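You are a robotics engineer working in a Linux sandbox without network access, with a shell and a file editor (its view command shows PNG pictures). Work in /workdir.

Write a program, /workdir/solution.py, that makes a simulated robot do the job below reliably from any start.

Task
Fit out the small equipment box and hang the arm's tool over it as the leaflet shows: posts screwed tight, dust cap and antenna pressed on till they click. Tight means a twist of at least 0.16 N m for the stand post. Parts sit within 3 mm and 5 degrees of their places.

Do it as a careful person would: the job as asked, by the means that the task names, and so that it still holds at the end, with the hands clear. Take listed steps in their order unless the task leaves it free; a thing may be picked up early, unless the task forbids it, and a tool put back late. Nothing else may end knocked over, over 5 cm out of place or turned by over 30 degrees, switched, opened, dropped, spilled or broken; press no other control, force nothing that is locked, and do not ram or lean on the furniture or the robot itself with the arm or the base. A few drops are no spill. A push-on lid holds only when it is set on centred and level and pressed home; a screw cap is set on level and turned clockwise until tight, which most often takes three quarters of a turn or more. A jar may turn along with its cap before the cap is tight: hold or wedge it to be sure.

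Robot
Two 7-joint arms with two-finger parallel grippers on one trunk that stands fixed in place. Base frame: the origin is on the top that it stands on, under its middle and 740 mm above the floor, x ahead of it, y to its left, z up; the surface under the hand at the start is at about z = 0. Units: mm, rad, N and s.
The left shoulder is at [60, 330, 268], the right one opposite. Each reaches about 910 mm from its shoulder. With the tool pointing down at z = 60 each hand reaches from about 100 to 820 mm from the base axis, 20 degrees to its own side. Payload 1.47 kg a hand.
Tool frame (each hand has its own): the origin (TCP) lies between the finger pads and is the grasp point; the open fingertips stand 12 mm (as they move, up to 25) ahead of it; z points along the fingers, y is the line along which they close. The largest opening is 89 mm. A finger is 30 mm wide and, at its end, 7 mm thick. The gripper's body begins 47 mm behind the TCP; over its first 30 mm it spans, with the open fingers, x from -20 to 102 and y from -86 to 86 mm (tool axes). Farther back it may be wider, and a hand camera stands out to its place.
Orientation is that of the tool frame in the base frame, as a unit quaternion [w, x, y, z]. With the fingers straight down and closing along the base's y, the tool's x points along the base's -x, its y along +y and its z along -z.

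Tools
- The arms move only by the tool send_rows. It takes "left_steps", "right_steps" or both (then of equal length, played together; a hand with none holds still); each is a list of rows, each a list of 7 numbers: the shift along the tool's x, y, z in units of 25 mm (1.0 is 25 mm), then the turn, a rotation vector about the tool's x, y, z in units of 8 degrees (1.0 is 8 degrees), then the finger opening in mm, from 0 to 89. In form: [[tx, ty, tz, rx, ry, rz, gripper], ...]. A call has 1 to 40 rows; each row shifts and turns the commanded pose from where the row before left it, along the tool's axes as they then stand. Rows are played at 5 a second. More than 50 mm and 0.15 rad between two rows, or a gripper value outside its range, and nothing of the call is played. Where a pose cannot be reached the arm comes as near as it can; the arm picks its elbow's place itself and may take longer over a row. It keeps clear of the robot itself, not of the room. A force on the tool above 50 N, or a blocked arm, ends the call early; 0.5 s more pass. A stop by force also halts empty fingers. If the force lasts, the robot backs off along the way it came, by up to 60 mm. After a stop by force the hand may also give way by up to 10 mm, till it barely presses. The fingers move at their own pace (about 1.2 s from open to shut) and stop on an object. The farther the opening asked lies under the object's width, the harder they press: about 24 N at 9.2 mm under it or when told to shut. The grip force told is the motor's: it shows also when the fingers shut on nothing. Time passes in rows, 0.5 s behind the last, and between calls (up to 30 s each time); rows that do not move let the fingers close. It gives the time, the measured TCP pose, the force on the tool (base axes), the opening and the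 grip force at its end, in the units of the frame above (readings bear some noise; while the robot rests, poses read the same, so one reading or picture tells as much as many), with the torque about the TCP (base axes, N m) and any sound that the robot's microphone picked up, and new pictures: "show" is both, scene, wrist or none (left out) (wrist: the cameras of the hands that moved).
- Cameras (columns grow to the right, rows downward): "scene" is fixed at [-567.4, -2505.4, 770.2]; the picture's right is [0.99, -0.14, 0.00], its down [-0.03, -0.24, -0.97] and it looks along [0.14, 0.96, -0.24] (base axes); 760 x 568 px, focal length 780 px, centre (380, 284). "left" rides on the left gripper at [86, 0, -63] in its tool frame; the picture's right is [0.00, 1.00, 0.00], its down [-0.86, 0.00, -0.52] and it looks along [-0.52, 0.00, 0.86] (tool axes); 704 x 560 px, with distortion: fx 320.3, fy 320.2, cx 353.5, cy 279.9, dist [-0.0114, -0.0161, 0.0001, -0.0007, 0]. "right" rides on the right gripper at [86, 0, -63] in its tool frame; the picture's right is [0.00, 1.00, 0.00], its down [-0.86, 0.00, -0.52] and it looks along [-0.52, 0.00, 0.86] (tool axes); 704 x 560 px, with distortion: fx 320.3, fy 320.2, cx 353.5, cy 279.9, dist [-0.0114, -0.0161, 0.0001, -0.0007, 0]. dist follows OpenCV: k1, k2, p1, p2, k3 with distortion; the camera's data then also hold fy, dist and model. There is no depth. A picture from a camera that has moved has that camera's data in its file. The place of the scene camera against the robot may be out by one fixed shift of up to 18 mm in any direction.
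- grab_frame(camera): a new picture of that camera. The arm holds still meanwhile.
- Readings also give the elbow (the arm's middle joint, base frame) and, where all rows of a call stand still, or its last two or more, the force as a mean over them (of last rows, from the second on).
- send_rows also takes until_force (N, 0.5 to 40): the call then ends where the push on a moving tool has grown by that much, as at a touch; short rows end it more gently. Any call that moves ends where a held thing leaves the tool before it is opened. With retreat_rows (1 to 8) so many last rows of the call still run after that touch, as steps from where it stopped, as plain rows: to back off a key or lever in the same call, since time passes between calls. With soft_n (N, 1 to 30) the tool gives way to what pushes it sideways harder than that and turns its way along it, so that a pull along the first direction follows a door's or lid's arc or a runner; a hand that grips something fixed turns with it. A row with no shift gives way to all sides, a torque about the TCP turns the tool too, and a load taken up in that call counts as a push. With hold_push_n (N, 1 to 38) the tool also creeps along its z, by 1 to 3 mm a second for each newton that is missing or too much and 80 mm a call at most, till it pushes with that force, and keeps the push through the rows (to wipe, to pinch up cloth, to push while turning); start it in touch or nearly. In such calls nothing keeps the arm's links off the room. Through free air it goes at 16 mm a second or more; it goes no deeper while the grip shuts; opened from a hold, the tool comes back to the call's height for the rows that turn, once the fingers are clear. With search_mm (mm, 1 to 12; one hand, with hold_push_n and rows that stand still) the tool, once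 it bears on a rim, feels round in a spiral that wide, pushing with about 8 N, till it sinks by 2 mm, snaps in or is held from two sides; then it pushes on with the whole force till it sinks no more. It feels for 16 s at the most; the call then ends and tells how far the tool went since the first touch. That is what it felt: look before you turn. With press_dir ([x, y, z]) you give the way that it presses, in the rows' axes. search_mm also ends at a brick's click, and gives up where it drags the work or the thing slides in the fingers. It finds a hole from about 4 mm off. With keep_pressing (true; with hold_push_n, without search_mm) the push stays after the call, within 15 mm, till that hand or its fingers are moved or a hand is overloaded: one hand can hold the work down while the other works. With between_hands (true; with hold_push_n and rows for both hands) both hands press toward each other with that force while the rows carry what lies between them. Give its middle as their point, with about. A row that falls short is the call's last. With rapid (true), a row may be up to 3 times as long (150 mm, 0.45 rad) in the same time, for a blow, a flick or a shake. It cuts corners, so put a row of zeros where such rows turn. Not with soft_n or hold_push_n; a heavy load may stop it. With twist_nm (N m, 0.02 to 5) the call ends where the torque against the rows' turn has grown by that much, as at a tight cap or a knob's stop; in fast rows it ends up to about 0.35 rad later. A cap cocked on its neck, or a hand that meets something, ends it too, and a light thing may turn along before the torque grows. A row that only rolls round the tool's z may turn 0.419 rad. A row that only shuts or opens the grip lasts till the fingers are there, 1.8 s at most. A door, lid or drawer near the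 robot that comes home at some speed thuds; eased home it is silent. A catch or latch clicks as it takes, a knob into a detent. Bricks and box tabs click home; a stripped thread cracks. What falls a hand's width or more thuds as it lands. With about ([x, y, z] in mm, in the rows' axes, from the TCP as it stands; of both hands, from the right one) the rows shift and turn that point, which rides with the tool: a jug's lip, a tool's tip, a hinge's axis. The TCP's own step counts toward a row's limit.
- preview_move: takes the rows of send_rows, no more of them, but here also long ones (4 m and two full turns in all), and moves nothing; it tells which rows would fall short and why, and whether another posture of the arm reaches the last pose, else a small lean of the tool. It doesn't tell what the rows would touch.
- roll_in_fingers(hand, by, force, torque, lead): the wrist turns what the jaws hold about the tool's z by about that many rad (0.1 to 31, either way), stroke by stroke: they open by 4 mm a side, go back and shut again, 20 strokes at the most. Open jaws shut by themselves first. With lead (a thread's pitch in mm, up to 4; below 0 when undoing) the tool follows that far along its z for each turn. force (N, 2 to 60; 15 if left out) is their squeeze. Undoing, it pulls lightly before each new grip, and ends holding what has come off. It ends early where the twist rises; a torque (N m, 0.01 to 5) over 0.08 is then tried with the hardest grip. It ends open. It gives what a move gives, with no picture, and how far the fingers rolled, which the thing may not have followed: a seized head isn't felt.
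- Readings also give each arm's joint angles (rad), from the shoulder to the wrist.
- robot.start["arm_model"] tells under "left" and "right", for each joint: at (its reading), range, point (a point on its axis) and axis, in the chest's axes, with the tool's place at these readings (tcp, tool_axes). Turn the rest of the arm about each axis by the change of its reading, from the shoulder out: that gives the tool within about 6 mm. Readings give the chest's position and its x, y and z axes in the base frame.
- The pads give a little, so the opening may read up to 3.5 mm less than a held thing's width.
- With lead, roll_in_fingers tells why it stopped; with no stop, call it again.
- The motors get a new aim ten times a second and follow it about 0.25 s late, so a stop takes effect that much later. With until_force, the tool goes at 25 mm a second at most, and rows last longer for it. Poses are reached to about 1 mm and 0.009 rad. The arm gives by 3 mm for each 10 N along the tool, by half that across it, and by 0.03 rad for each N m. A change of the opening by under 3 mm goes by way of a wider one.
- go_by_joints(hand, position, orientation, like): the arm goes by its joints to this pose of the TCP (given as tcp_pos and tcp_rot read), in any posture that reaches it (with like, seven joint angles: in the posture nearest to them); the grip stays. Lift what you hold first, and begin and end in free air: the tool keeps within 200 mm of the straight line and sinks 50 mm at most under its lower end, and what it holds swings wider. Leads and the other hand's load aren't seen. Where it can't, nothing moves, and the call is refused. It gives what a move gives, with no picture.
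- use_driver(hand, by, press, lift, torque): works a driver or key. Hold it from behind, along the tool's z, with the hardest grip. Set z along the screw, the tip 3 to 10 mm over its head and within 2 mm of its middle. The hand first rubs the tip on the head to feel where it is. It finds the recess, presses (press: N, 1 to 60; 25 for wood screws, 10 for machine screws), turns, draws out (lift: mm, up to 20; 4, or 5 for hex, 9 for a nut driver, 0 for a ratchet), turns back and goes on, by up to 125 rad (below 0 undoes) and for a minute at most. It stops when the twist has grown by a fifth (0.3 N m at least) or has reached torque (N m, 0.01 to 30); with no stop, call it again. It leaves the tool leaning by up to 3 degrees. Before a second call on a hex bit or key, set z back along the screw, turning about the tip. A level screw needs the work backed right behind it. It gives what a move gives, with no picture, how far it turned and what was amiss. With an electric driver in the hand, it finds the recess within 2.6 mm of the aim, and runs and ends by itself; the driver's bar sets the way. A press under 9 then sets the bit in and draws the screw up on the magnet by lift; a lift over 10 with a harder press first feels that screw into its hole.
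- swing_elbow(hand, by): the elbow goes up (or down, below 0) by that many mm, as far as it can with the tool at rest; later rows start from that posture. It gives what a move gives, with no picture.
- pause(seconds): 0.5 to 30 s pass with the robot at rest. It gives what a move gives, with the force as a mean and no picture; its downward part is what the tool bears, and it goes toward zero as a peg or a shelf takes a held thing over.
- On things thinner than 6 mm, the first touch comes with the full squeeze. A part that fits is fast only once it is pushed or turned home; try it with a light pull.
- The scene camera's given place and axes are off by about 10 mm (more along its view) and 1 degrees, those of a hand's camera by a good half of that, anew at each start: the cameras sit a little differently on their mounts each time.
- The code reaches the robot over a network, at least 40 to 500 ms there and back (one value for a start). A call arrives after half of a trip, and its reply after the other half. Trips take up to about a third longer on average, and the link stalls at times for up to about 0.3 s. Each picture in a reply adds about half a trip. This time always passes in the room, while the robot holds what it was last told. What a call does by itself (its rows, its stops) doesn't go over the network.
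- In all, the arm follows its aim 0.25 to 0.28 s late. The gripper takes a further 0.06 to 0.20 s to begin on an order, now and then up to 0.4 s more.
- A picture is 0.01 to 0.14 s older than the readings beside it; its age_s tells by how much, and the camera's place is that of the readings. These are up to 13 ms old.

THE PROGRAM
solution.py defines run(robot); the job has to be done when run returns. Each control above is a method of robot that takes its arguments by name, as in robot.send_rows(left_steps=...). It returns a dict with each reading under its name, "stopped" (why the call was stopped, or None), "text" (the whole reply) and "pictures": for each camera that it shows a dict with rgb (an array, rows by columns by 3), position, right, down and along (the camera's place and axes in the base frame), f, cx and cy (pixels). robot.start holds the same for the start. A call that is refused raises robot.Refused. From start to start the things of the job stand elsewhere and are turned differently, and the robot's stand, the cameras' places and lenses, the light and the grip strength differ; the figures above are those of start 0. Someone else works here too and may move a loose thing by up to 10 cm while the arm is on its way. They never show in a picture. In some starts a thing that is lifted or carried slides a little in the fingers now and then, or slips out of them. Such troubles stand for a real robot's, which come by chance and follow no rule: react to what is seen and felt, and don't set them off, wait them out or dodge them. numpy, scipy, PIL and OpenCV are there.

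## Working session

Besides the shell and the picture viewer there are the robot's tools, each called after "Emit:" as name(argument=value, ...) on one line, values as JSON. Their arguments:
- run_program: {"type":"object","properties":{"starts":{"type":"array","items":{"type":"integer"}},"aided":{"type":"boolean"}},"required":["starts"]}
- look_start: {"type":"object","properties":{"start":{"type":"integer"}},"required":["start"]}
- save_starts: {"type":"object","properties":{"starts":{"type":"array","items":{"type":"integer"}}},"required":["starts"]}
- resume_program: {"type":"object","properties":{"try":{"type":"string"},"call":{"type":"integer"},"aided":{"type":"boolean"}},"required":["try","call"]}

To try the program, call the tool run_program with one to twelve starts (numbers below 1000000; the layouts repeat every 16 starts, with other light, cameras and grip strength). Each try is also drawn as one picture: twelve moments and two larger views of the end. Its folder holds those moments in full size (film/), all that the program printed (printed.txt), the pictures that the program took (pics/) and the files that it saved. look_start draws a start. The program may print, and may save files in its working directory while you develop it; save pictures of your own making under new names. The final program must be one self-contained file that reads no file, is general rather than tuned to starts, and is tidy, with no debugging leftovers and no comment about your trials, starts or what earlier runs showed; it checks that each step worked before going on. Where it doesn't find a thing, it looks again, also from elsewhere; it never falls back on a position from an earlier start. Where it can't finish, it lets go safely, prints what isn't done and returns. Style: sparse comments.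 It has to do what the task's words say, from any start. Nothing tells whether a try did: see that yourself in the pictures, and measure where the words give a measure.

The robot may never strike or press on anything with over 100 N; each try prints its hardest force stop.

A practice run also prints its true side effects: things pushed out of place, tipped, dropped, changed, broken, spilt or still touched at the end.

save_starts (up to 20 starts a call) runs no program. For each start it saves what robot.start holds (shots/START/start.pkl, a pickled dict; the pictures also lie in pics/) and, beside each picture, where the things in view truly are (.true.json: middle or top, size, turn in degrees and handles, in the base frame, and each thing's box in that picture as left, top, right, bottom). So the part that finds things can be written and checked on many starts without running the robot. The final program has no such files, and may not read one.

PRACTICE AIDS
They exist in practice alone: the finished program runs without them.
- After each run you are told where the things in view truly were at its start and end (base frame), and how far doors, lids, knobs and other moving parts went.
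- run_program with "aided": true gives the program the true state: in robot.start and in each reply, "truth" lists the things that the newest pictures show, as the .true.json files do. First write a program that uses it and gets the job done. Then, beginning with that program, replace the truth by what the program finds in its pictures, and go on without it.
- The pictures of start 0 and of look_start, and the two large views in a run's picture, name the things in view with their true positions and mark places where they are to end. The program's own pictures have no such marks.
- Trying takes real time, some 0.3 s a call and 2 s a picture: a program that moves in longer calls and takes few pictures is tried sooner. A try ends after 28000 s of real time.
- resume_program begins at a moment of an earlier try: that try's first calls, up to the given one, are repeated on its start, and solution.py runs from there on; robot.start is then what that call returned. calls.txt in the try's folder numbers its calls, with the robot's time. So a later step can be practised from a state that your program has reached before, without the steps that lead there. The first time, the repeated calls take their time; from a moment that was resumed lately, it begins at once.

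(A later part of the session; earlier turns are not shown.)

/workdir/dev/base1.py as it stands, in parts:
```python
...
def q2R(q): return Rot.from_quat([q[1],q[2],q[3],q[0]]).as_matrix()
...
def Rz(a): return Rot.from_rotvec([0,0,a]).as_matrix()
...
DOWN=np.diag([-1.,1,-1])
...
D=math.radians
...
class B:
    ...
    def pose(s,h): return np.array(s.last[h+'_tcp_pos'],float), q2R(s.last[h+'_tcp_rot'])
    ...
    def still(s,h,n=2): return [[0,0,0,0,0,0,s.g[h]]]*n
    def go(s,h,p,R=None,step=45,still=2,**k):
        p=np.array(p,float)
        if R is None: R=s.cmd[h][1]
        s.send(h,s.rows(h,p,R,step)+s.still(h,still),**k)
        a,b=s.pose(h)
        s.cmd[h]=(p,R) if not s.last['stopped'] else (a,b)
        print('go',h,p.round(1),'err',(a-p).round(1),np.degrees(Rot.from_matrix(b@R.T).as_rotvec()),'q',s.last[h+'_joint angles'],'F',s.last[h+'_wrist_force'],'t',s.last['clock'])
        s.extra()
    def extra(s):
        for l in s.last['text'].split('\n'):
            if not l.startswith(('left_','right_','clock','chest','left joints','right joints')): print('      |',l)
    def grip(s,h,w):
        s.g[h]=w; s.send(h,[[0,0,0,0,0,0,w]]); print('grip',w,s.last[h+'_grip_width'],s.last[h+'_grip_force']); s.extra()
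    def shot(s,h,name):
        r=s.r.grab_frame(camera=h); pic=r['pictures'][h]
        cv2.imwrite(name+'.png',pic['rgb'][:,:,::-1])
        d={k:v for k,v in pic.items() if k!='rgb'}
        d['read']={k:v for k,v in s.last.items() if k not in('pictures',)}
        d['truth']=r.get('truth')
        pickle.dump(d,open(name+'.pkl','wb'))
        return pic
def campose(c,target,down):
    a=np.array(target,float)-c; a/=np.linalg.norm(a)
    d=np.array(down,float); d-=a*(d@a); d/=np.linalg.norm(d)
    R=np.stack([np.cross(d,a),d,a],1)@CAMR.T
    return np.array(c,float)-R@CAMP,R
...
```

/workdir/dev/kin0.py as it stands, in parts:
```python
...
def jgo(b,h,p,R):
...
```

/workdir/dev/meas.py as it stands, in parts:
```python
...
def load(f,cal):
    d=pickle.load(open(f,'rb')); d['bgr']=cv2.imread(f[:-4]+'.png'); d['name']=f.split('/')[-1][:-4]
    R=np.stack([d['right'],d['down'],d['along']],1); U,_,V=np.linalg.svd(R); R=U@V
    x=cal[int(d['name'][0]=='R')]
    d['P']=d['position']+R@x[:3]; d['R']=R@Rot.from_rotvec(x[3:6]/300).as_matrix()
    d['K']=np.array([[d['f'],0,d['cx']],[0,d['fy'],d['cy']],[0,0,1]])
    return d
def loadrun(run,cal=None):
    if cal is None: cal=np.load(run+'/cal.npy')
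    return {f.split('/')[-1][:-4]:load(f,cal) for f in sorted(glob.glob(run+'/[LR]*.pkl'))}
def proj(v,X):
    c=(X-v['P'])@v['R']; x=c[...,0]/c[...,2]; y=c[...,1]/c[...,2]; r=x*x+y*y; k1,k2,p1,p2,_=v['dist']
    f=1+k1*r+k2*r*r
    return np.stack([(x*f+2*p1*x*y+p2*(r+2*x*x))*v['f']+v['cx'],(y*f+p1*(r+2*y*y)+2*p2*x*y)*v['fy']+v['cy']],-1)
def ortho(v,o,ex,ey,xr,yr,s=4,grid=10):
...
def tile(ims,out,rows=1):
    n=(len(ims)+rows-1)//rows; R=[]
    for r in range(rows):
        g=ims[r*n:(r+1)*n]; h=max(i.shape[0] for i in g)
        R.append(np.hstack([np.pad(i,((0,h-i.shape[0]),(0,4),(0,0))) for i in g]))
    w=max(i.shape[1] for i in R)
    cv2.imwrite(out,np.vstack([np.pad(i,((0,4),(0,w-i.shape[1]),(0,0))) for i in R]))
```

View /workdir/pics/a.png

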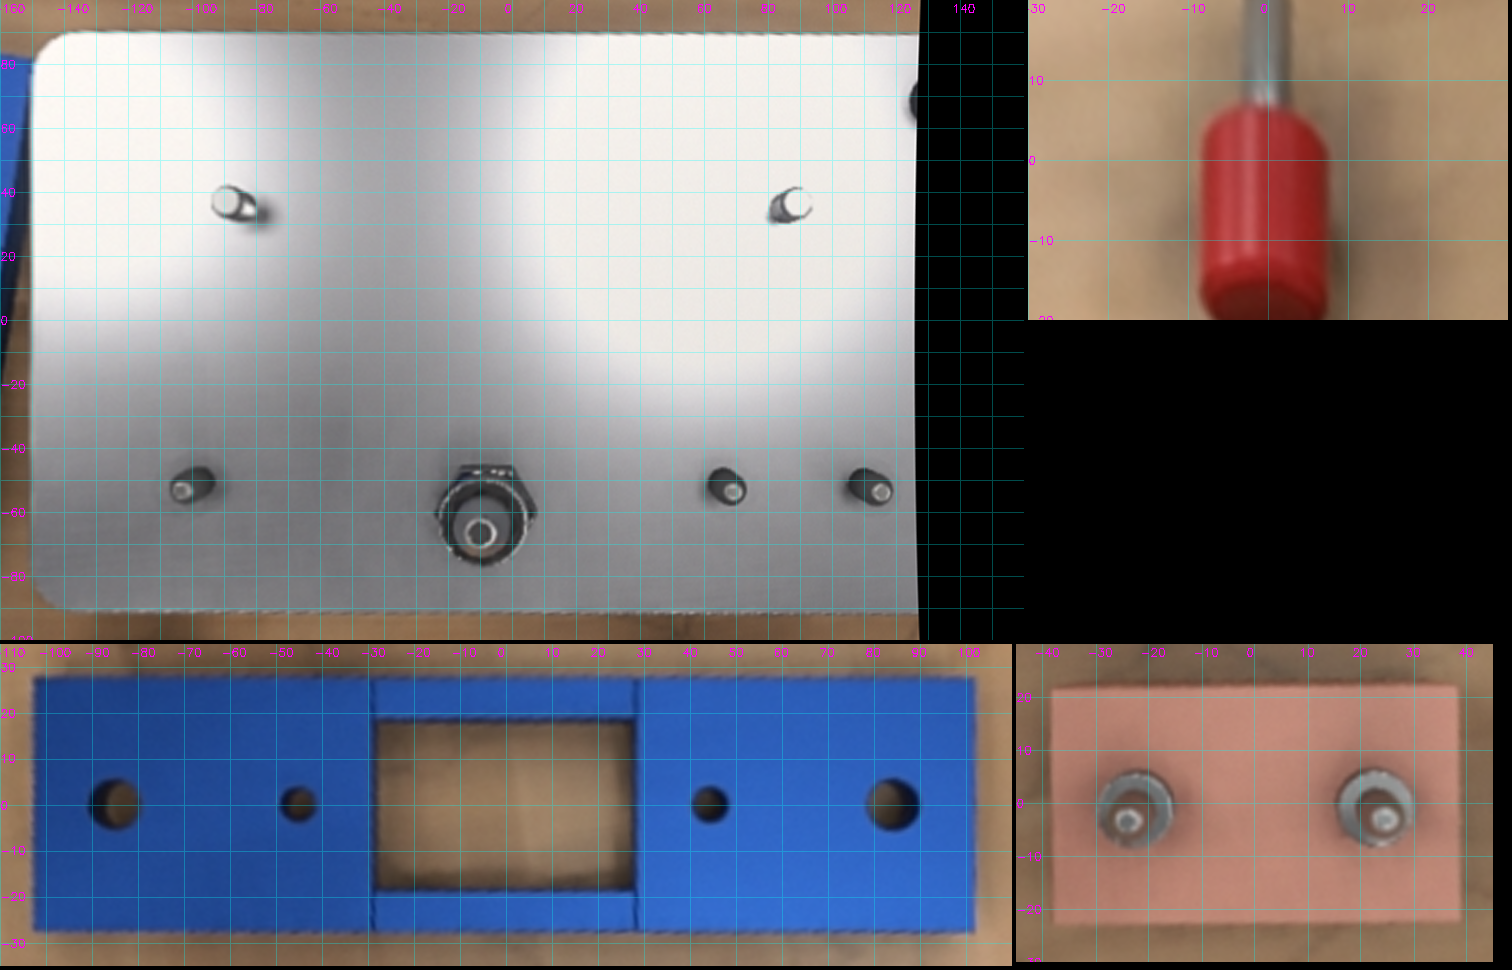

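```bash
mkdir -p /workdir/src; cd /workdir; cat > src/10_geom.py <<'EOF'
"""Fits out the equipment box and hangs the gripper tool over it. Units: mm, N, degrees."""
import itertools
import math

import cv2
import numpy as np
from scipy.optimize import least_squares
from scipy.spatial.transform import Rotation

HANDS = ("left", "right")
X, Y, Z = np.eye(3)


# ---------------------------------------------------------------- frames

def frame(position=(0, 0, 0), rotation=None):
    T = np.eye(4)
    T[:3, 3] = position
    if rotation is not None:
        T[:3, :3] = rotation
    return T


def shift(x=0.0, y=0.0, z=0.0):
    return frame((x, y, z))


def turn(axis, degrees):
    return frame(rotation=Rotation.from_rotvec(np.multiply(axis, math.radians(degrees))).as_matrix())


def inverse(T):
    return frame(-T[:3, :3].T @ T[:3, 3], T[:3, :3].T)


def apply(T, points):
    return np.asarray(points, float) @ T[:3, :3].T + T[:3, 3]


def unit(v):
    return v / np.maximum(np.linalg.norm(v, axis=-1, keepdims=True), 1e-9)


def rotvec(R):
    return Rotation.from_matrix(R).as_rotvec()


def heading(v):
    return math.degrees(math.atan2(v[1], v[0]))


def lean(T):
    return math.degrees(math.acos(np.clip(T[2, 2], -1, 1)))


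def gap(A, B):
    """Distance and angle between two poses."""
    return (float(np.linalg.norm(A[:3, 3] - B[:3, 3])),
            math.degrees(np.linalg.norm(rotvec(A[:3, :3].T @ B[:3, :3]))))


def nudged(T, twist, pivot):
    """T shifted by twist[:3] and turned by twist[3:] (degrees) about a point."""
    R = Rotation.from_rotvec(np.radians(twist[3:])).as_matrix()
    return frame(pivot + twist[:3] + R @ (T[:3, 3] - pivot), R @ T[:3, :3])


# ---------------------------------------------------------------- shapes

def block(hx, hy, z0, z1, x=0.0, y=0.0, r=0.0, edges="tbs"):
    """An upright prism; edges names what a camera can trust of it: top rim, bottom rim, sides."""
    return (x, y, z0, z1, hx, hy, r), edges


def rod(r, z0, z1, x=0.0, y=0.0, edges="tbs"):
    return block(r, r, z0, z1, x, y, r, edges)


def ring(r, z, x=0.0, y=0.0):
    return rod(r, z, z, x, y, "t")


def outline(row, step):
    """Points and tangents round a prism's cross-section."""
    x, y, _, _, hx, hy, r = row
    points, tangents = [], []
    for k, (sx, sy) in enumerate(((1, 1), (-1, 1), (-1, -1), (1, -1))):
        corner = np.array([x + sx * (hx - r), y + sy * (hy - r)])
        n = max(4, round(r * 1.57 / step)) if r else 0
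        for a in (k + (np.arange(n) + 0.5) / max(n, 1)) * math.pi / 2:
            points.append(corner + r * np.array([math.cos(a), math.sin(a)]))
            tangents.append([-math.sin(a), math.cos(a)])
        out = np.array([-math.sin(k * math.pi / 2), math.cos(k * math.pi / 2)])
        along = np.array([-out[1], out[0]])
        length = 2 * ((hy if k % 2 else hx) - r)
        n = round(length / step)
        for s in (np.arange(n) + 0.5) / max(n, 1) * length:
            points.append(corner + r * out + s * along)
            tangents.append(along)
    return np.array(points), np.array(tangents)


class Shape:
    """A union of upright prisms, used both to match pictures and to keep clear of things."""

    def __init__(self, *solids, step=2.5):
        self.solids, self.step = solids, step
        rows = np.array([row for row, _ in solids], float)
        self.rows = rows[rows[:, 3] > rows[:, 2]]
        x, y, z0, z1, hx, hy, _ = self.rows.T
        low = np.array([(x - hx).min(), (y - hy).min(), z0.min()])
        high = np.array([(x + hx).max(), (y + hy).max(), z1.max()])
        self.middle, self.radius = (low + high) / 2, np.linalg.norm(high - low) / 2
        points, tangents = [np.zeros((0, 3))], [np.zeros((0, 3))]
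        for row, edges in solids:
            for z in [z for z, key in ((row[2], "b"), (row[3], "t")) if key in edges]:
                p, t = outline(row, step)
                points.append(np.c_[p, np.full(len(p), z)])
                tangents.append(np.c_[t, np.zeros(len(t))])
        self.rim, self.rim_tangents = np.vstack(points), np.vstack(tangents)

    def skin(self, step):
        """Points spread over the prisms' walls."""
        points = []
        for row in self.rows:
            x, y, z0, z1, hx, hy, r = row
            p = outline(row, step)[0].reshape(-1, 2)
            if r:
                p = p[::max(1, len(p) // max(8, int(4 * (hx + hy) / step)))]
            else:
                p = np.vstack([p, [(x + i * hx, y + j * hy) for i in (-1, 1) for j in (-1, 1)]])
            levels = np.linspace(z0, z1, 1 + math.ceil((z1 - z0) / step))
            points += [np.c_[p, np.full(len(p), z)] for z in levels]
        return np.vstack(points)

    def distance(self, points):
        x, y, z0, z1, hx, hy, r = self.rows.T
        dx = np.abs(points[..., 0, None] - x) - hx + r
        dy = np.abs(points[..., 1, None] - y) - hy + r
        side = np.hypot(np.maximum(dx, 0), np.maximum(dy, 0)) + np.minimum(np.maximum(dx, dy), 0) - r
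        dz = np.abs(points[..., 2, None] - (z0 + z1) / 2) - (z1 - z0) / 2
        outside = np.hypot(np.maximum(side, 0), np.maximum(dz, 0))
        return (outside + np.minimum(np.maximum(side, dz), 0)).min(-1)

    def hides(self, points, eye, grow):
        """Which points the shape, grown by so much, hides from the eye."""
        ray = eye - points
        ray = np.where(np.abs(ray) < 1e-6, 1e-6, ray)
        hidden = np.zeros(len(points), bool)
        for x, y, z0, z1, hx, hy, r in self.rows:
            o = points - (x, y, (z0 + z1) / 2)
            trim = 0 if r == hx else 0.3 * r
            half = np.maximum(np.array([hx - trim, hy - trim, (z1 - z0) / 2]) + grow, 0)
            a, b = (-half - o) / ray, (half - o) / ray
            enter, leave = np.minimum(a, b).max(1), np.maximum(a, b).min(1)
            if r == hx:
                aa = (ray[:, :2] ** 2).sum(1)
                mid = -(o[:, :2] * ray[:, :2]).sum(1) / aa
                span = mid ** 2 - ((o[:, :2] ** 2).sum(1) - (r + grow) ** 2) / aa
                span = np.where(span > 0, np.sqrt(np.abs(span)), -1)
                enter, leave = np.maximum(enter, mid - span), np.minimum(leave, mid + span)
            hidden |= np.maximum(enter, 0) < np.minimum(leave, 1)
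        return hidden

    def edges(self, eye):
        """Edge points seen from the eye, with their tangents."""
        points, tangents = [self.rim], [self.rim_tangents]
        for (x, y, z0, z1, hx, hy, r), edges in self.solids:
            if "s" not in edges:
                continue
            n = max(1, round((z1 - z0) / self.step))
            zs = z0 + (np.arange(n) + 0.5) / n * (z1 - z0)
            for sx, sy in itertools.product((1, -1), repeat=2):
                corner = np.array([x + sx * (hx - r), y + sy * (hy - r)])
                to_eye = eye[:2] - corner
                spread = math.acos(min(1.0, r / max(np.linalg.norm(to_eye), 1e-6)))
                angles = math.atan2(to_eye[1], to_eye[0]) + np.array([spread, -spread] if r else [0])
                for out in np.c_[np.cos(angles), np.sin(angles)]:
                    if not r or (spread and out[0] * sx >= 0 and out[1] * sy >= 0):
                        points.append(np.c_[np.tile(corner + r * out, (n, 1)), zs])
                        tangents.append(np.tile(Z, (n, 1)))
        points, tangents = np.vstack(points), np.vstack(tangents)
        seen = ~self.hides(points, eye, -0.25)
        return points[seen], tangents[seen]
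EOF
cat > dev/dims.py <<'EOF'
exec(open('/workdir/dev/meas.py').read()); exec(open('/workdir/src/10_geom.py').read())
from scipy.optimize import minimize
def prep(v):
    lab=cv2.cvtColor(v['bgr'],cv2.COLOR_BGR2LAB).astype(np.float32)*np.float32([1,2.5,2.5]); v['lab']=cv2.GaussianBlur(lab,(0,0),0.7)
    v['mask']=np.zeros((560,704),bool); v['mask'][3:335,3:-3]=1; v['mask'][3:520,255:455]=1
def pts(shape,T,v):
    p,t=shape.edges(apply(inverse(T),v['P'])); a=proj(v,apply(T,p)); b=proj(v,apply(T,p+t*0.1)); n=unit(b-a)@np.array([[0,1],[-1,0]])
    k=(a[:,0]>0)&(a[:,0]<703)&(a[:,1]>0)&(a[:,1]<559); k[k]=v['mask'][a[k,1].astype(int),a[k,0].astype(int)]
    return a[k],n[k]
def observe(shape,T,v,rad):
    a,n=pts(shape,T,v)
    if not len(a): return a,n
    s=np.arange(-rad-0.5,rad+0.6,0.25); uv=(a[:,None]+n[:,None]*s[:,None]).astype(np.float32)
    pr=cv2.remap(v['lab'],uv[...,0],uv[...,1],cv2.INTER_CUBIC); g=np.linalg.norm(pr[:,4:]-pr[:,:-4],axis=2); s=s[2:-2]
    j=(g*np.exp(-(s/rad)**2)).argmax(1); i=np.arange(len(j))
    for _ in range(6):
        j=np.clip(j,1,len(s)-2); j=j+np.where(g[i,j+1]>g[i,j],1,np.where(g[i,j-1]>g[i,j],-1,0))
    k=(j>0)&(j<len(s)-1); j=np.clip(j,1,len(s)-2); k&=g[i,j]>6
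    off=s[j]+0.25*0.5*(g[i,j-1]-g[i,j+1])/np.minimum(g[i,j-1]-2*g[i,j]+g[i,j+1],-1e-6)
    return (a+n*off[:,None])[k],n[k]
def fitdims(make,x0,views,rads=(3,2,1.5,1.5)):
    names=list(x0); x=np.array([x0[k] for k in names],float); xs=x.copy()
    for v in views: prep(v)
    for rad in rads:
        sh,T=make(**dict(zip(names,x))); obs=[observe(sh,T,v,rad) for v in views]
        def res(x):
            sh,T=make(**dict(zip(names,x))); out=[]
            for v,(o,n) in zip(views,obs):
                if not len(o): continue
                a,m=pts(sh,T,v); d=np.linalg.norm(o[:,None]-a[None],axis=2)+8*(1-np.abs(n@m.T)); j=d.argmin(1)
                out.append(np.clip(((o-a[j])*m[j]).sum(1)*np.sign((m[j]*n).sum(1)),-4,4))
            return np.concatenate(out+[(x-xs)*0.05])
        for it in range(2):
            r=res(x); J=np.stack([(res(x+0.02*e)-r)/0.02 for e in np.eye(len(x))],1); bad=np.abs(J).max(1)>12
            w=1/(1+(r/0.4)**2)*~bad; x=x-np.linalg.solve(J.T@(J*w[:,None]),J.T@(w*r))
    print({k:round(float(a),2) for k,a in zip(names,x)},'med',np.median(abs(res(x))).round(2))
    return make(**dict(zip(names,x)))
def overlay(sh,T,v,size=400):
    if 'lab' not in v: prep(v)
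    a,n=pts(sh,T,v); c=(a.min(0)+a.max(0))/2; half=(a.max(0)-a.min(0)).max()/2+8; s=size/2/half
    M=np.array([[s,0,size/2-c[0]*s],[0,s,size/2-c[1]*s]]); im=cv2.warpAffine(v['bgr'],M,(size,size),flags=cv2.INTER_CUBIC)
    for p in a*s+M[:,2]: cv2.circle(im,(int(p[0]*8),int(p[1]*8)),6,(0,255,0),-1,cv2.LINE_AA,3)
    return im
def at(x,y,yaw=0,z=0): return shift(x,y,z)@turn(Z,yaw)
EOF
cat > /tmp/t.py <<'EOF'
exec(open('/workdir/dev/dims.py').read())
V=loadrun('runs/005_start0'); L=lambda *a:[V[k] for k in a]; ims=[]
def show(r,*names): ims.extend(overlay(*r,V[k],380) for k in names)
r=fitdims(lambda x,y,w,hx,hy,z,r:(Shape(block(hx,hy,60,z,r=r,edges='t'),step=5),at(x,y,w)),dict(x=360,y=-90,w=-90,hx=151,hy=91,z=70,r=15),L('L00','L01','L02','L03','L04','L05','L06','R09','R10','R11','R12')); show(r,'L04'); TB=r[1]
r=fitdims(lambda x,y,w,hx,hy,z,wx,wy,a,ra,b,rb:(Shape(block(hx,hy,0,z,edges='t'),block(wx,wy,z,z,edges='t'),*[ring(q,z,s*p) for p,q in((a,ra),(b,rb)) for s in (1,-1)]),at(x,y,w)),dict(x=364,y=141,w=-9,hx=103,hy=28,z=12,wx=29,wy=19,a=85,ra=5.8,b=45,rb=4),L('L09','L10','L11')); show(r,'L10')
r=fitdims(lambda x,y,r,z,rc,zc:(Shape(rod(r,0,z),rod(rc,z,zc,edges='t'),rod(4,zc,54,edges='')),at(x,y)),dict(x=206,y=51,r=25,z=30,rc=7,zc=38),L('L13','L14','L01','L10')); show(r,'L14')
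r=fitdims(lambda x,y,w,hx,hy,z,a,rc,zc:(Shape(block(hx,hy,0,z),*[rod(rc,z,zc,s*a,edges='t') for s in(1,-1)],*[rod(4,zc,54,s*a,edges='') for s in (1,-1)]),at(x,y,w)),dict(x=196,y=-168,w=-98,hx=38.5,hy=22.5,z=34,a=22.5,rc=7,zc=38),L('R07','R08','R10','R09')); show(r,'R08')
r=fitdims(lambda x,y,r,z:(Shape(rod(r,0,z)),at(x,y)),dict(x=552,y=174,r=12.5,z=20),L('L12','L09','L11')); show(r,'L12')
r=fitdims(lambda x,y,w,hx,hy,z,a,b,r:(Shape(block(hx,hy,0,z),ring(r,z,a,b),ring(r,z,-a,b)),at(x,y,w)),dict(x=403,y=-354,w=-98,hx=60,hy=70,z=26,a=30,b=-45,r=4),L('R00','R01','R02','R03','R04')); show(r,'R04')
r=fitdims(lambda x,y,r1,r2,z1,z2,r3:(Shape(rod(r1,26,z1,edges='bs'),rod(r2,z1,z2),rod(r3,z2,146,edges='s')),at(x,y)),dict(x=458,y=-322,r1=13,r2=13.5,z1=98,z2=131,r3=5),L('R00','R01','R02','R04')); show(r,'R04')
r=fitdims(lambda x,y,w,hx,hy,z0,z1,rk,zk,ra,rb,a,rh,bx,by:(Shape(block(bx,by,55,z0,edges='s'),block(hx,hy,z0,z1),rod(rk,z1,zk),ring(ra,zk),ring(rb,zk),ring(rh,z1,a),ring(rh,z1,-a)),at(x,y,w)),dict(x=121,y=198,w=66,hx=56,hy=22,z0=96,z1=102,rk=21,zk=130,ra=15,rb=6.5,a=45,rh=4,bx=27,by=17),L('L15','L16','L17')); show(r,'L16')
tile(ims,'pics/a.png',2)
EOF
time python3 /tmp/t.py
```

```text
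{'x': 359.26, 'y': -90.2, 'w': -90.07, 'hx': 150.95, 'hy': 90.82, 'z': 69.99, 'r': 15.25} med 0.27
{'x': 363.64, 'y': 141.03, 'w': -9.08, 'hx': 101.39, 'hy': 27.56, 'z': 14.8, 'wx': 28.21, 'wy': 18.32, 'a': 83.78, 'ra': 5.39, 'b': 44.36, 'rb': 3.62} med 0.16
{'x': 205.12, 'y': 50.58, 'r': 24.8, 'z': 34.88, 'rc': 6.96, 'zc': 36.28} med 0.24
{'x': 195.67, 'y': -168.03, 'w': -97.52, 'hx': 38.24, 'hy': 22.23, 'z': 36.54, 'a': 22.12, 'rc': 7.25, 'zc': 37.68} med 0.2
{'x': 551.59, 'y': 173.45, 'r': 12.28, 'z': 18.11} med 0.37
{'x': 402.85, 'y': -354.36, 'w': -98.4, 'hx': 59.83, 'hy': 70.0, 'z': 26.5, 'a': 29.62, 'b': -29.99, 'r': 16.48} med 0.21
{'x': 458.07, 'y': -322.27, 'r1': 12.93, 'r2': 12.42, 'z1': 95.17, 'z2': 131.11, 'r3': 5.0} med 0.29
{'x': 120.69, 'y': 197.97, 'w': 66.26, 'hx': 55.72, 'hy': 21.94, 'z0': 94.42, 'z1': 101.67, 'rk': 21.58, 'zk': 130.05, 'ra': 15.64, 'rb': 7.09, 'a': 44.87, 'rh': 3.34, 'bx': 27.68, 'by': 16.79} med 0.22
real	0m26.271s
user	0m25.709s
sys	0m0.595s
```

View /workdir/pics/a.png

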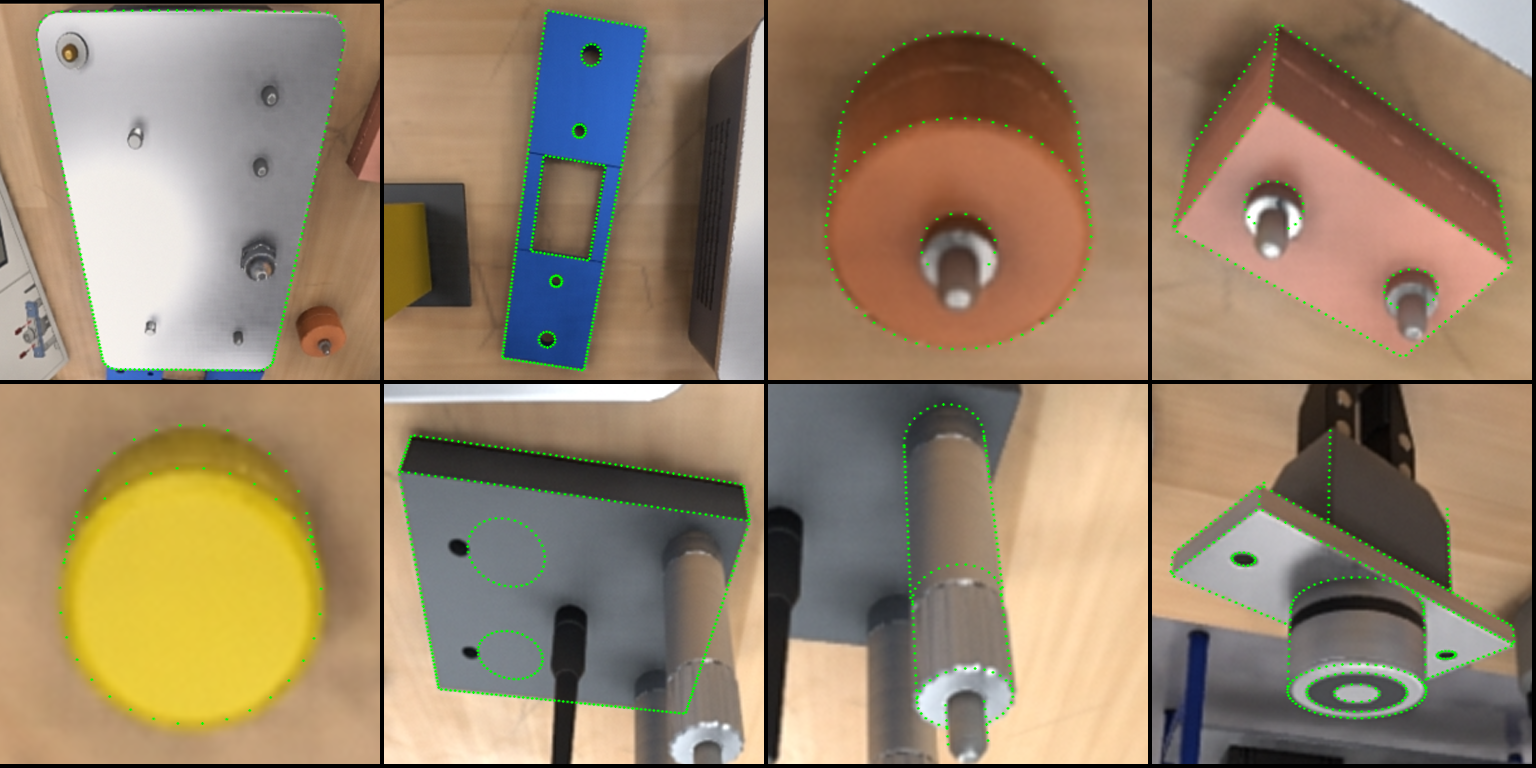

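```bash
cd /workdir; cat > /tmp/t.py <<'EOF'
exec(open('/workdir/dev/dims.py').read())
V=loadrun('runs/005_start0'); L=lambda *a:[V[k] for k in a]; ims=[]
TB=at(359.26,-90.2,-90.07)
for name,c in (('post',(85,35)),('post',(-85,35)),('nest',(-100,-50)),('conn',(-10,-60)),('jack',(132,68))):
    w=apply(TB,(*c,0))
    ims.append(side(V['L08' if name!='jack' else 'R03'],w,(-20,20),(55,115),7))
for name,c in (('post',(85,35)),('nest',(-100,-50)),('obl',(65,-50)),('conn',(-10,-60)),('jack',(132,68))):
    w=apply(TB,(*c,0))
    ims.append(ortho(V['L00' if name!='conn' else 'L07'],w+(0,0,70),TB[:3,0],TB[:3,1],(-20,20),(-20,20),7))
tile(ims,'pics/a.png',2)
r=fitdims(lambda x,y,r,z:(Shape(rod(r,70,z,x,y,edges='t')),TB),dict(x=132,y=69,r=10,z=74),L('L00','L01','L02','L03','L04','R09','R10','R11','R12'))
r=fitdims(lambda x,y,r,z:(Shape(rod(r,70,z,x,y,edges='t'),step=1),TB),dict(x=-10,y=-60,r=4.5,z=100),L('L00','L01','L02','L03','L07','R09','R10','R11','R12'))
for x,y in ((85,35),(-85,35),(-100,-50),(65,-50),(110,-50)):
  r=fitdims(lambda x,y,r,z:(Shape(rod(r,70,z,x,y),step=1),TB),dict(x=x,y=y,r=5,z=82),L('L00','L01','L02','L03','L04','L05','L06','L07','L08'))
r=fitdims(lambda x,y,w,r,z,rs,l:(Shape(rod(r,0,z),rod(rs,-l,0,edges='sb'),step=1.5),at(x,y,w,8)@turn(X,90)),dict(x=259,y=-416.5,w=78,r=8,z=20,rs=3,l=21),L('R06','R01'),(5,3,2,2))
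EOF
time python3 /tmp/t.py
cat dev/base1.py dev/kin0.py > solution.py; cat >> solution.py <<'EOF'
def run(robot):
    b=B(robot)
    jgo(b,'right',[350,-330,380],Rz(D(-90))@DOWN)
    jgo(b,'left',[350,130,330],Rz(D(90))@DOWN)
    r=robot.grab_frame(camera='left'); print(r['text'],[k for k in r])
    for i in range(3):
        r=robot.pause(seconds=0.5); pic=robot.grab_frame(camera='left')['pictures']['left']; print(r['left_tcp_pos'],r['left_tcp_rot'],pic['position'],pic['along'])
    p,R=campose(np.array([350,-150,400.]),[350,130,370],[0,0,1]); print(p)
    jgo(b,'right',p,R)
    i=0
    for yaw in (90,180,270):
        jgo(b,'left',[350,130,330],Rz(D(yaw))@DOWN)
        for w in ((89,45,16,0) if yaw==90 else (0,) if yaw==180 else (0,89)):
            b.grip('left',w); b.go('left',[350,130,330]); b.shot('right',f'R{i:02d}'); b.shot('left',f'L{i:02d}'); i+=1
EOF
```

```text
{'x': 132.35, 'y': 69.7, 'r': 9.63, 'z': 73.77} med 0.32
{'x': -9.58, 'y': -59.89, 'r': 4.73, 'z': 98.16} med 0.41
{'x': 84.94, 'y': 35.86, 'r': 5.0, 'z': 81.86} med 0.3
{'x': -84.88, 'y': 36.12, 'r': 5.04, 'z': 81.59} med 0.23
{'x': -97.93, 'y': -49.67, 'r': 4.86, 'z': 80.49} med 0.15
{'x': 65.69, 'y': -49.97, 'r': 4.87, 'z': 79.69} med 0.16
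{'x': 109.58, 'y': -50.0, 'r': 4.87, 'z': 79.67} med 0.18
{'x': 259.4, 'y': -417.26, 'w': 77.32, 'r': 7.8, 'z': 18.75, 'rs': 3.08, 'l': 19.4} med 0.21
real	0m9.344s
user	0m8.583s
sys	0m0.584s
```

View /workdir/pics/a.png

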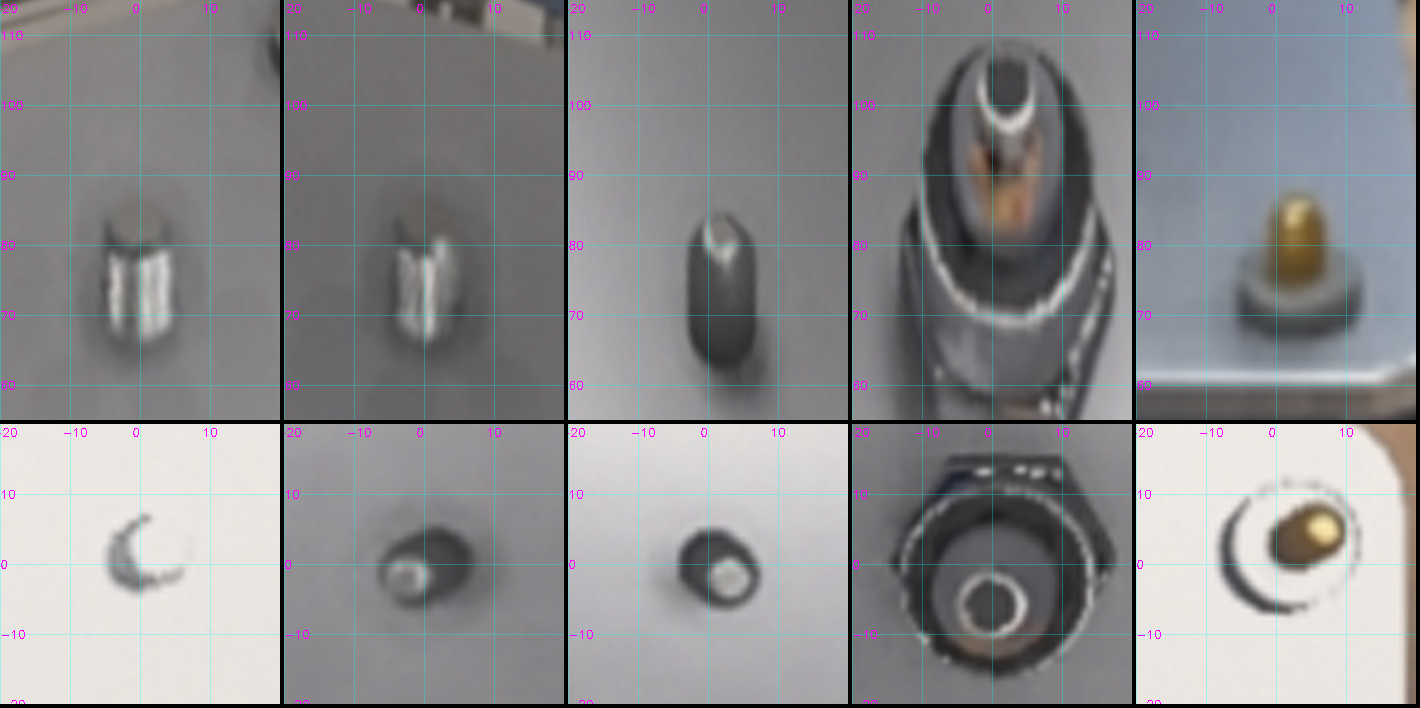

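Emit:
run_program(starts=[0], aided=true)

```text
start 0: the program ran to its end; ended at 44 s after 41 calls; force stops 0; side effects: none; picture: runs/006_start0/film.png
truly, at the start (base frame, mm): small round nest middle [206.0, 51.0, 27.0], turned -157.0 degrees; small oblong nest middle [196.0, -168.0, 27.0], turned -98.0 degrees; red lock pin middle [260.0, -417.0, 8.0], turned 78.0 degrees; red lock pin middle [193.0, -300.0, 8.0], turned 92.0 degrees; tool bridge middle [364.0, 141.0, 6.0], turned -9.0 degrees; gripper tool middle [121.0, 198.0, 65.0], turned 66.0 degrees; yellow dust cap middle [552.0, 174.0, 10.0], turned 166.0 degrees; stub antenna middle [403.0, -354.0, 77.0], turned -98.0 degrees; stand post middle [458.0, -322.0, 88.0], turned -98.0 degrees; stand post middle [447.0, -401.0, 88.0], turned -98.0 degrees; small equipment box middle [360.0, -90.0, 50.0], turned -90.0 degrees; peg block middle [403.0, -354.0, 19.0], turned -98.0 degrees; tool stand leaflet middle [621.0, -88.0, 133.0], turned -87.0 degrees; transit cradle middle [340.0, 270.0, 53.0], turned -90.0 degrees
truly, at the end (base frame, mm): small round nest middle [206.0, 51.0, 27.0], turned -157.0 degrees; small oblong nest middle [196.0, -168.0, 27.0], turned -98.0 degrees; red lock pin middle [260.0, -417.0, 8.0], turned 78.0 degrees; red lock pin middle [193.0, -300.0, 8.0], turned 92.0 degrees; tool bridge middle [364.0, 141.0, 6.0], turned -9.0 degrees; gripper tool middle [121.0, 198.0, 65.0], turned 66.0 degrees; yellow dust cap middle [552.0, 174.0, 10.0], turned 166.0 degrees; stub antenna middle [403.0, -354.0, 77.0], turned -98.0 degrees; stand post middle [458.0, -322.0, 88.0], turned -98.0 degrees; stand post middle [447.0, -401.0, 88.0], turned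 -98.0 degrees; transit cradle middle [340.0, 270.0, 53.0], turned -90.0 degrees; small equipment box middle [360.0, -90.0, 50.0], turned -90.0 degrees; tool stand leaflet middle [621.0, -88.0, 133.0], turned -87.0 degrees
jgo right [ 350. -330.  380.] err [ 0.2 -0.4  0. ] [ 0.    0.   -0.08] dq [-0.01  0.    0.01 -0.    0.    0.   -0.01] t 2.4 None
jgo left [350. 130. 330.] err [ 0.3  0.5 -0.3] [ 0.16 -0.    0.16] dq [-0.02  0.    0.01 -0.    0.    0.   -0.  ] t 5.0 None
taken ['stopped', 'text', 'taken', 'truth', 'pictures']
[350.4, 130.2, 329.7] [-0.001, 0.708, -0.707, 0.0] [349.7  43.4 393. ] [-0.    0.52 -0.85]
[350.4, 130.2, 329.7] [-0.001, 0.708, -0.707, 0.0] [349.7  43.4 393. ] [-0.    0.52 -0.85]
[350.4, 130.2, 329.7] [-0.001, 0.708, -0.707, 0.0] [349.7  43.4 393. ] [-0.    0.52 -0.85]
[350.   -47.78 430.27]
jgo right [350.  -47.8 430.3] err [0.4 0.1 0. ] [-0.28  0.18 -0.18] dq [ 0.    0.    0.   -0.   -0.   -0.    0.01] t 14.6 None
jgo left [350. 130. 330.] err [ 0.4  0.2 -0.3] [ 0.08 -0.08  0.08] dq [-0.02  0.    0.01 -0.    0.    0.   -0.  ] t 15.5 None
grip 89 89.1 0.0
go left [350. 130. 330.] err [ 0.4  0.2 -0.3] [ 0.08 -0.08  0.08] q [0.588, -0.428, 0.012, 2.162, 0.003, 1.407, -0.97] F [0.5, 0.4, -0.4] t 17.7
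grip 45 45.0 0.0
go left [350. 130. 330.] err [ 0.4  0.2 -0.4] [ 0.08 -0.08  0.08] q [0.588, -0.428, 0.012, 2.164, 0.003, 1.407, -0.97] F [-0.7, 0.3, 0.6] t 21.3
grip 16 15.5 0.0
go left [350. 130. 330.] err [ 0.4  0.3 -0.4] [ 0.08 -0.08  0.08] q [0.588, -0.428, 0.012, 2.164, 0.003, 1.407, -0.97] F [0.3, -0.1, 0.3] t 24.9
grip 0 0.1 19.9
go left [350. 130. 330.] err [ 0.4  0.3 -0.4] [ 0.08 -0.08  0.08] q [0.588, -0.428, 0.012, 2.164, 0.003, 1.407, -0.97] F [-0.7, -0.4, 0.0] t 28.0
jgo left [350. 130. 330.] err [ 0.  -0.3 -0.1] [0.   0.11 0.  ] dq [-0.  0.  0. -0. -0.  0. -0.] t 31.4 None
grip 0 0.1 19.6
go left [350. 130. 330.] err [ 0.  -0.3 -0.1] [ 0.    0.11 -0.11] q [0.604, -0.428, 0.002, 2.162, 0.0, 1.408, 0.602] F [-0.3, 1.1, 0.2] t 33.6
jgo left [350. 130. 330.] err [ 0.  -0.2 -0.5] [-0.08 -0.08  0.16] dq [-0.08 -0.    0.06  0.    0.03 -0.   -0.02] t 37.0 None
grip 0 0.1 19.7
go left [350. 130. 330.] err [ 0.  -0.2 -0.5] [-0.16  0.    0.08] q [0.531, -0.431, 0.058, 2.166, 0.026, 1.405, 2.15] F [-0.5, -0.1, 0.5] t 39.3
grip 89 88.3 0.1
go left [350. 130. 330.] err [ 0.  -0.2  0.3] [-0.16  0.    0.08] q [0.529, -0.431, 0.059, 2.162, 0.026, 1.408, 2.15] F [0.3, 1.1, 0.5] t 43.5
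```

```bash
cd /workdir; cat > /tmp/t.py <<'EOF'
exec(open('/workdir/dev/meas.py').read())
V=loadrun('runs/006_start0',np.load('runs/005_start0/cal.npy'))
ims=[]
for i in (6,5,4):
    v=V[f'R0{i}']; R=q2R(v['read']['left_tcp_rot']); p=np.array(v['read']['left_tcp_pos'])
    ims.append(ortho(v,p,R[:,1] if i!=4 else R[:,0],-R[:,2],(-100,100) if i!=4 else (-70,130),(-40,200),2.6))
ims2=[cv2.resize(V[k]['bgr'][150:,:],None,fx=0.74,fy=0.74) for k in ('L01','L02','L03')]
tile(ims+ims2,'pics/a.png',2)
EOF
python3 /tmp/t.py
```

```text
(no output)
```

View /workdir/pics/a.png

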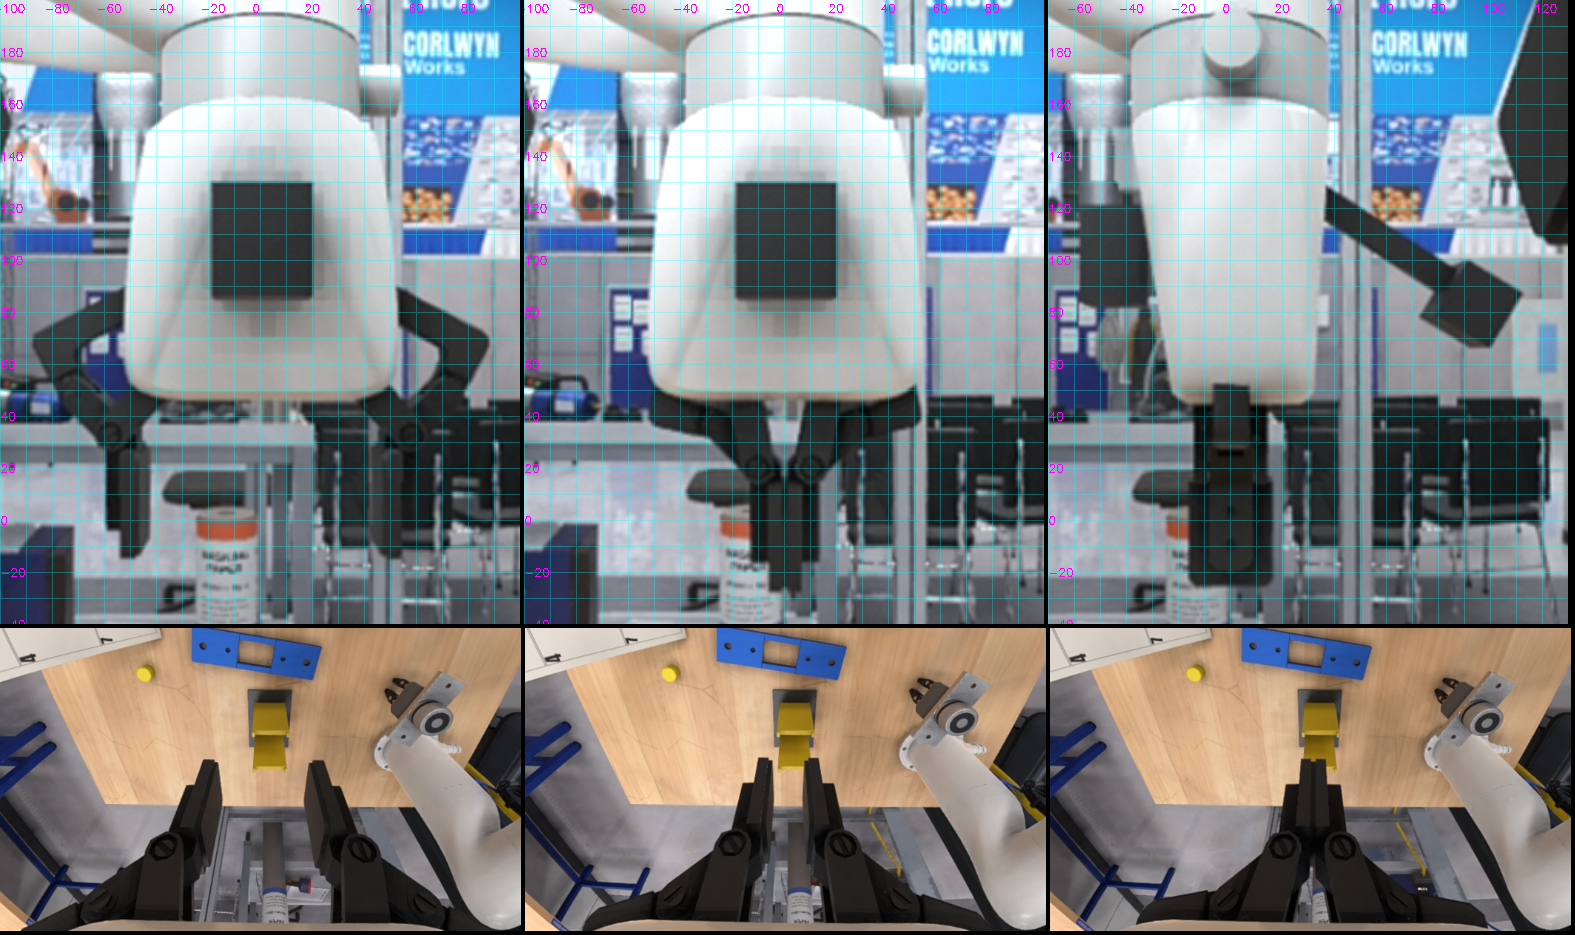

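```bash
cd /workdir; cat > dev/exp.py <<'EOF'
def tip(w): return 12+math.sqrt(55**2-(35.5-(89-w)/2)**2)-42
def rep(b,h,tag):
    L=b.last; R=q2R(L[h+'_tcp_rot'])
    print(tag,'pos',L[h+'_tcp_pos'],'yaw',round(math.degrees(math.atan2(-R[1,0],-R[0,0])),1),'F',L[h+'_wrist_force'],'M',L[h+'_moment'],'w',L[h+'_grip_width'],L[h+'_grip_force'],'t',L['clock'],'stopped',L['stopped']); b.extra()
def raw(b,h,rows,tag,**k):
    b.last=b.r.send_rows(**{h+'_steps':rows},show='none',**k); rep(b,h,tag); b.cmd[h]=b.pose(h)
def fine(b,h,p,R=None):
    p=np.array(p,float)
    b.cmd[h]=b.pose(h); b.go(h,p,R,step=20)
def boxp(x,y,z): return np.array([360+y,-90-x,z],float)
def truth(b,h,names):
    r=b.r.grab_frame(camera=h)
    for t in r['truth']:
        if any(n in t['name'] for n in names): print('   TRUTH',t['name'],t['centre'],t['yaw'],t['tilt'],t['foot_top_z'])
def pick(b,h,p,yaw,w,safe=300):
    R=Rz(D(yaw))@DOWN
    jgo(b,h,[p[0],p[1],safe],R); b.grip(h,w); jgo(b,h,[p[0],p[1],p[2]+45],R); fine(b,h,p,R); b.grip(h,0); rep(b,h,'gripped')
    got=b.pose(h)[0]
    b.go(h,[p[0],p[1],p[2]+25],step=10); rep(b,h,'lift'); b.go(h,[p[0],p[1],safe]); rep(b,h,'up')
    return got
def down(b,h,d,f,tag):
    n=math.ceil(d/3); raw(b,h,[[0,0,d/n/25,0,0,0,b.g[h]]]*n,tag,until_force=f)
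EOF
cat dev/base1.py dev/kin0.py dev/exp.py > solution.py; cat >> solution.py <<'EOF'
def run(robot):
    b=B(robot); h='right'
    jgo(b,'left',[330,400,380],Rz(D(90))@DOWN)
    for src,dst,off in (((458.1,-322.3),(-85,36),(0,0)),((446.6,-401.4),(85,36),(2,0))):
        pick(b,h,[*src,125],-90,55,260); b.shot(h,'Rpost')
        t=boxp(*dst,0)+(*off,0); R=Rz(D(-45))@DOWN
        jgo(b,h,t+(0,0,260),R); jgo(b,h,t+(0,0,190),R); b.shot(h,'Rabove%d'%off[0])
        down(b,h,25,5,'touch'); truth(b,h,['post'])
        raw(b,h,b.still(h,3),'search',hold_push_n=10,search_mm=4); truth(b,h,['post'])
        if off[0]==0:
            for k in range(6):
                raw(b,h,[[0,0,0,0,0,45/8/3,0]]*3,'roll',hold_push_n=5,twist_nm=0.3)
            truth(b,h,['post'])
        for k in range(3):
            b.last=robot.roll_in_fingers(hand=h,by=20,force=30,torque=0.3,lead=1.5); rep(b,h,'rif'); truth(b,h,['post'])
            if 'twist' in b.last['text'] or 'tight' in b.last['text']: break
        b.cmd[h]=b.pose(h); b.grip(h,55); b.shot(h,'Rdone%d'%off[0]); b.go(h,t+(0,0,300))
EOF
```

```text
(no output)
```

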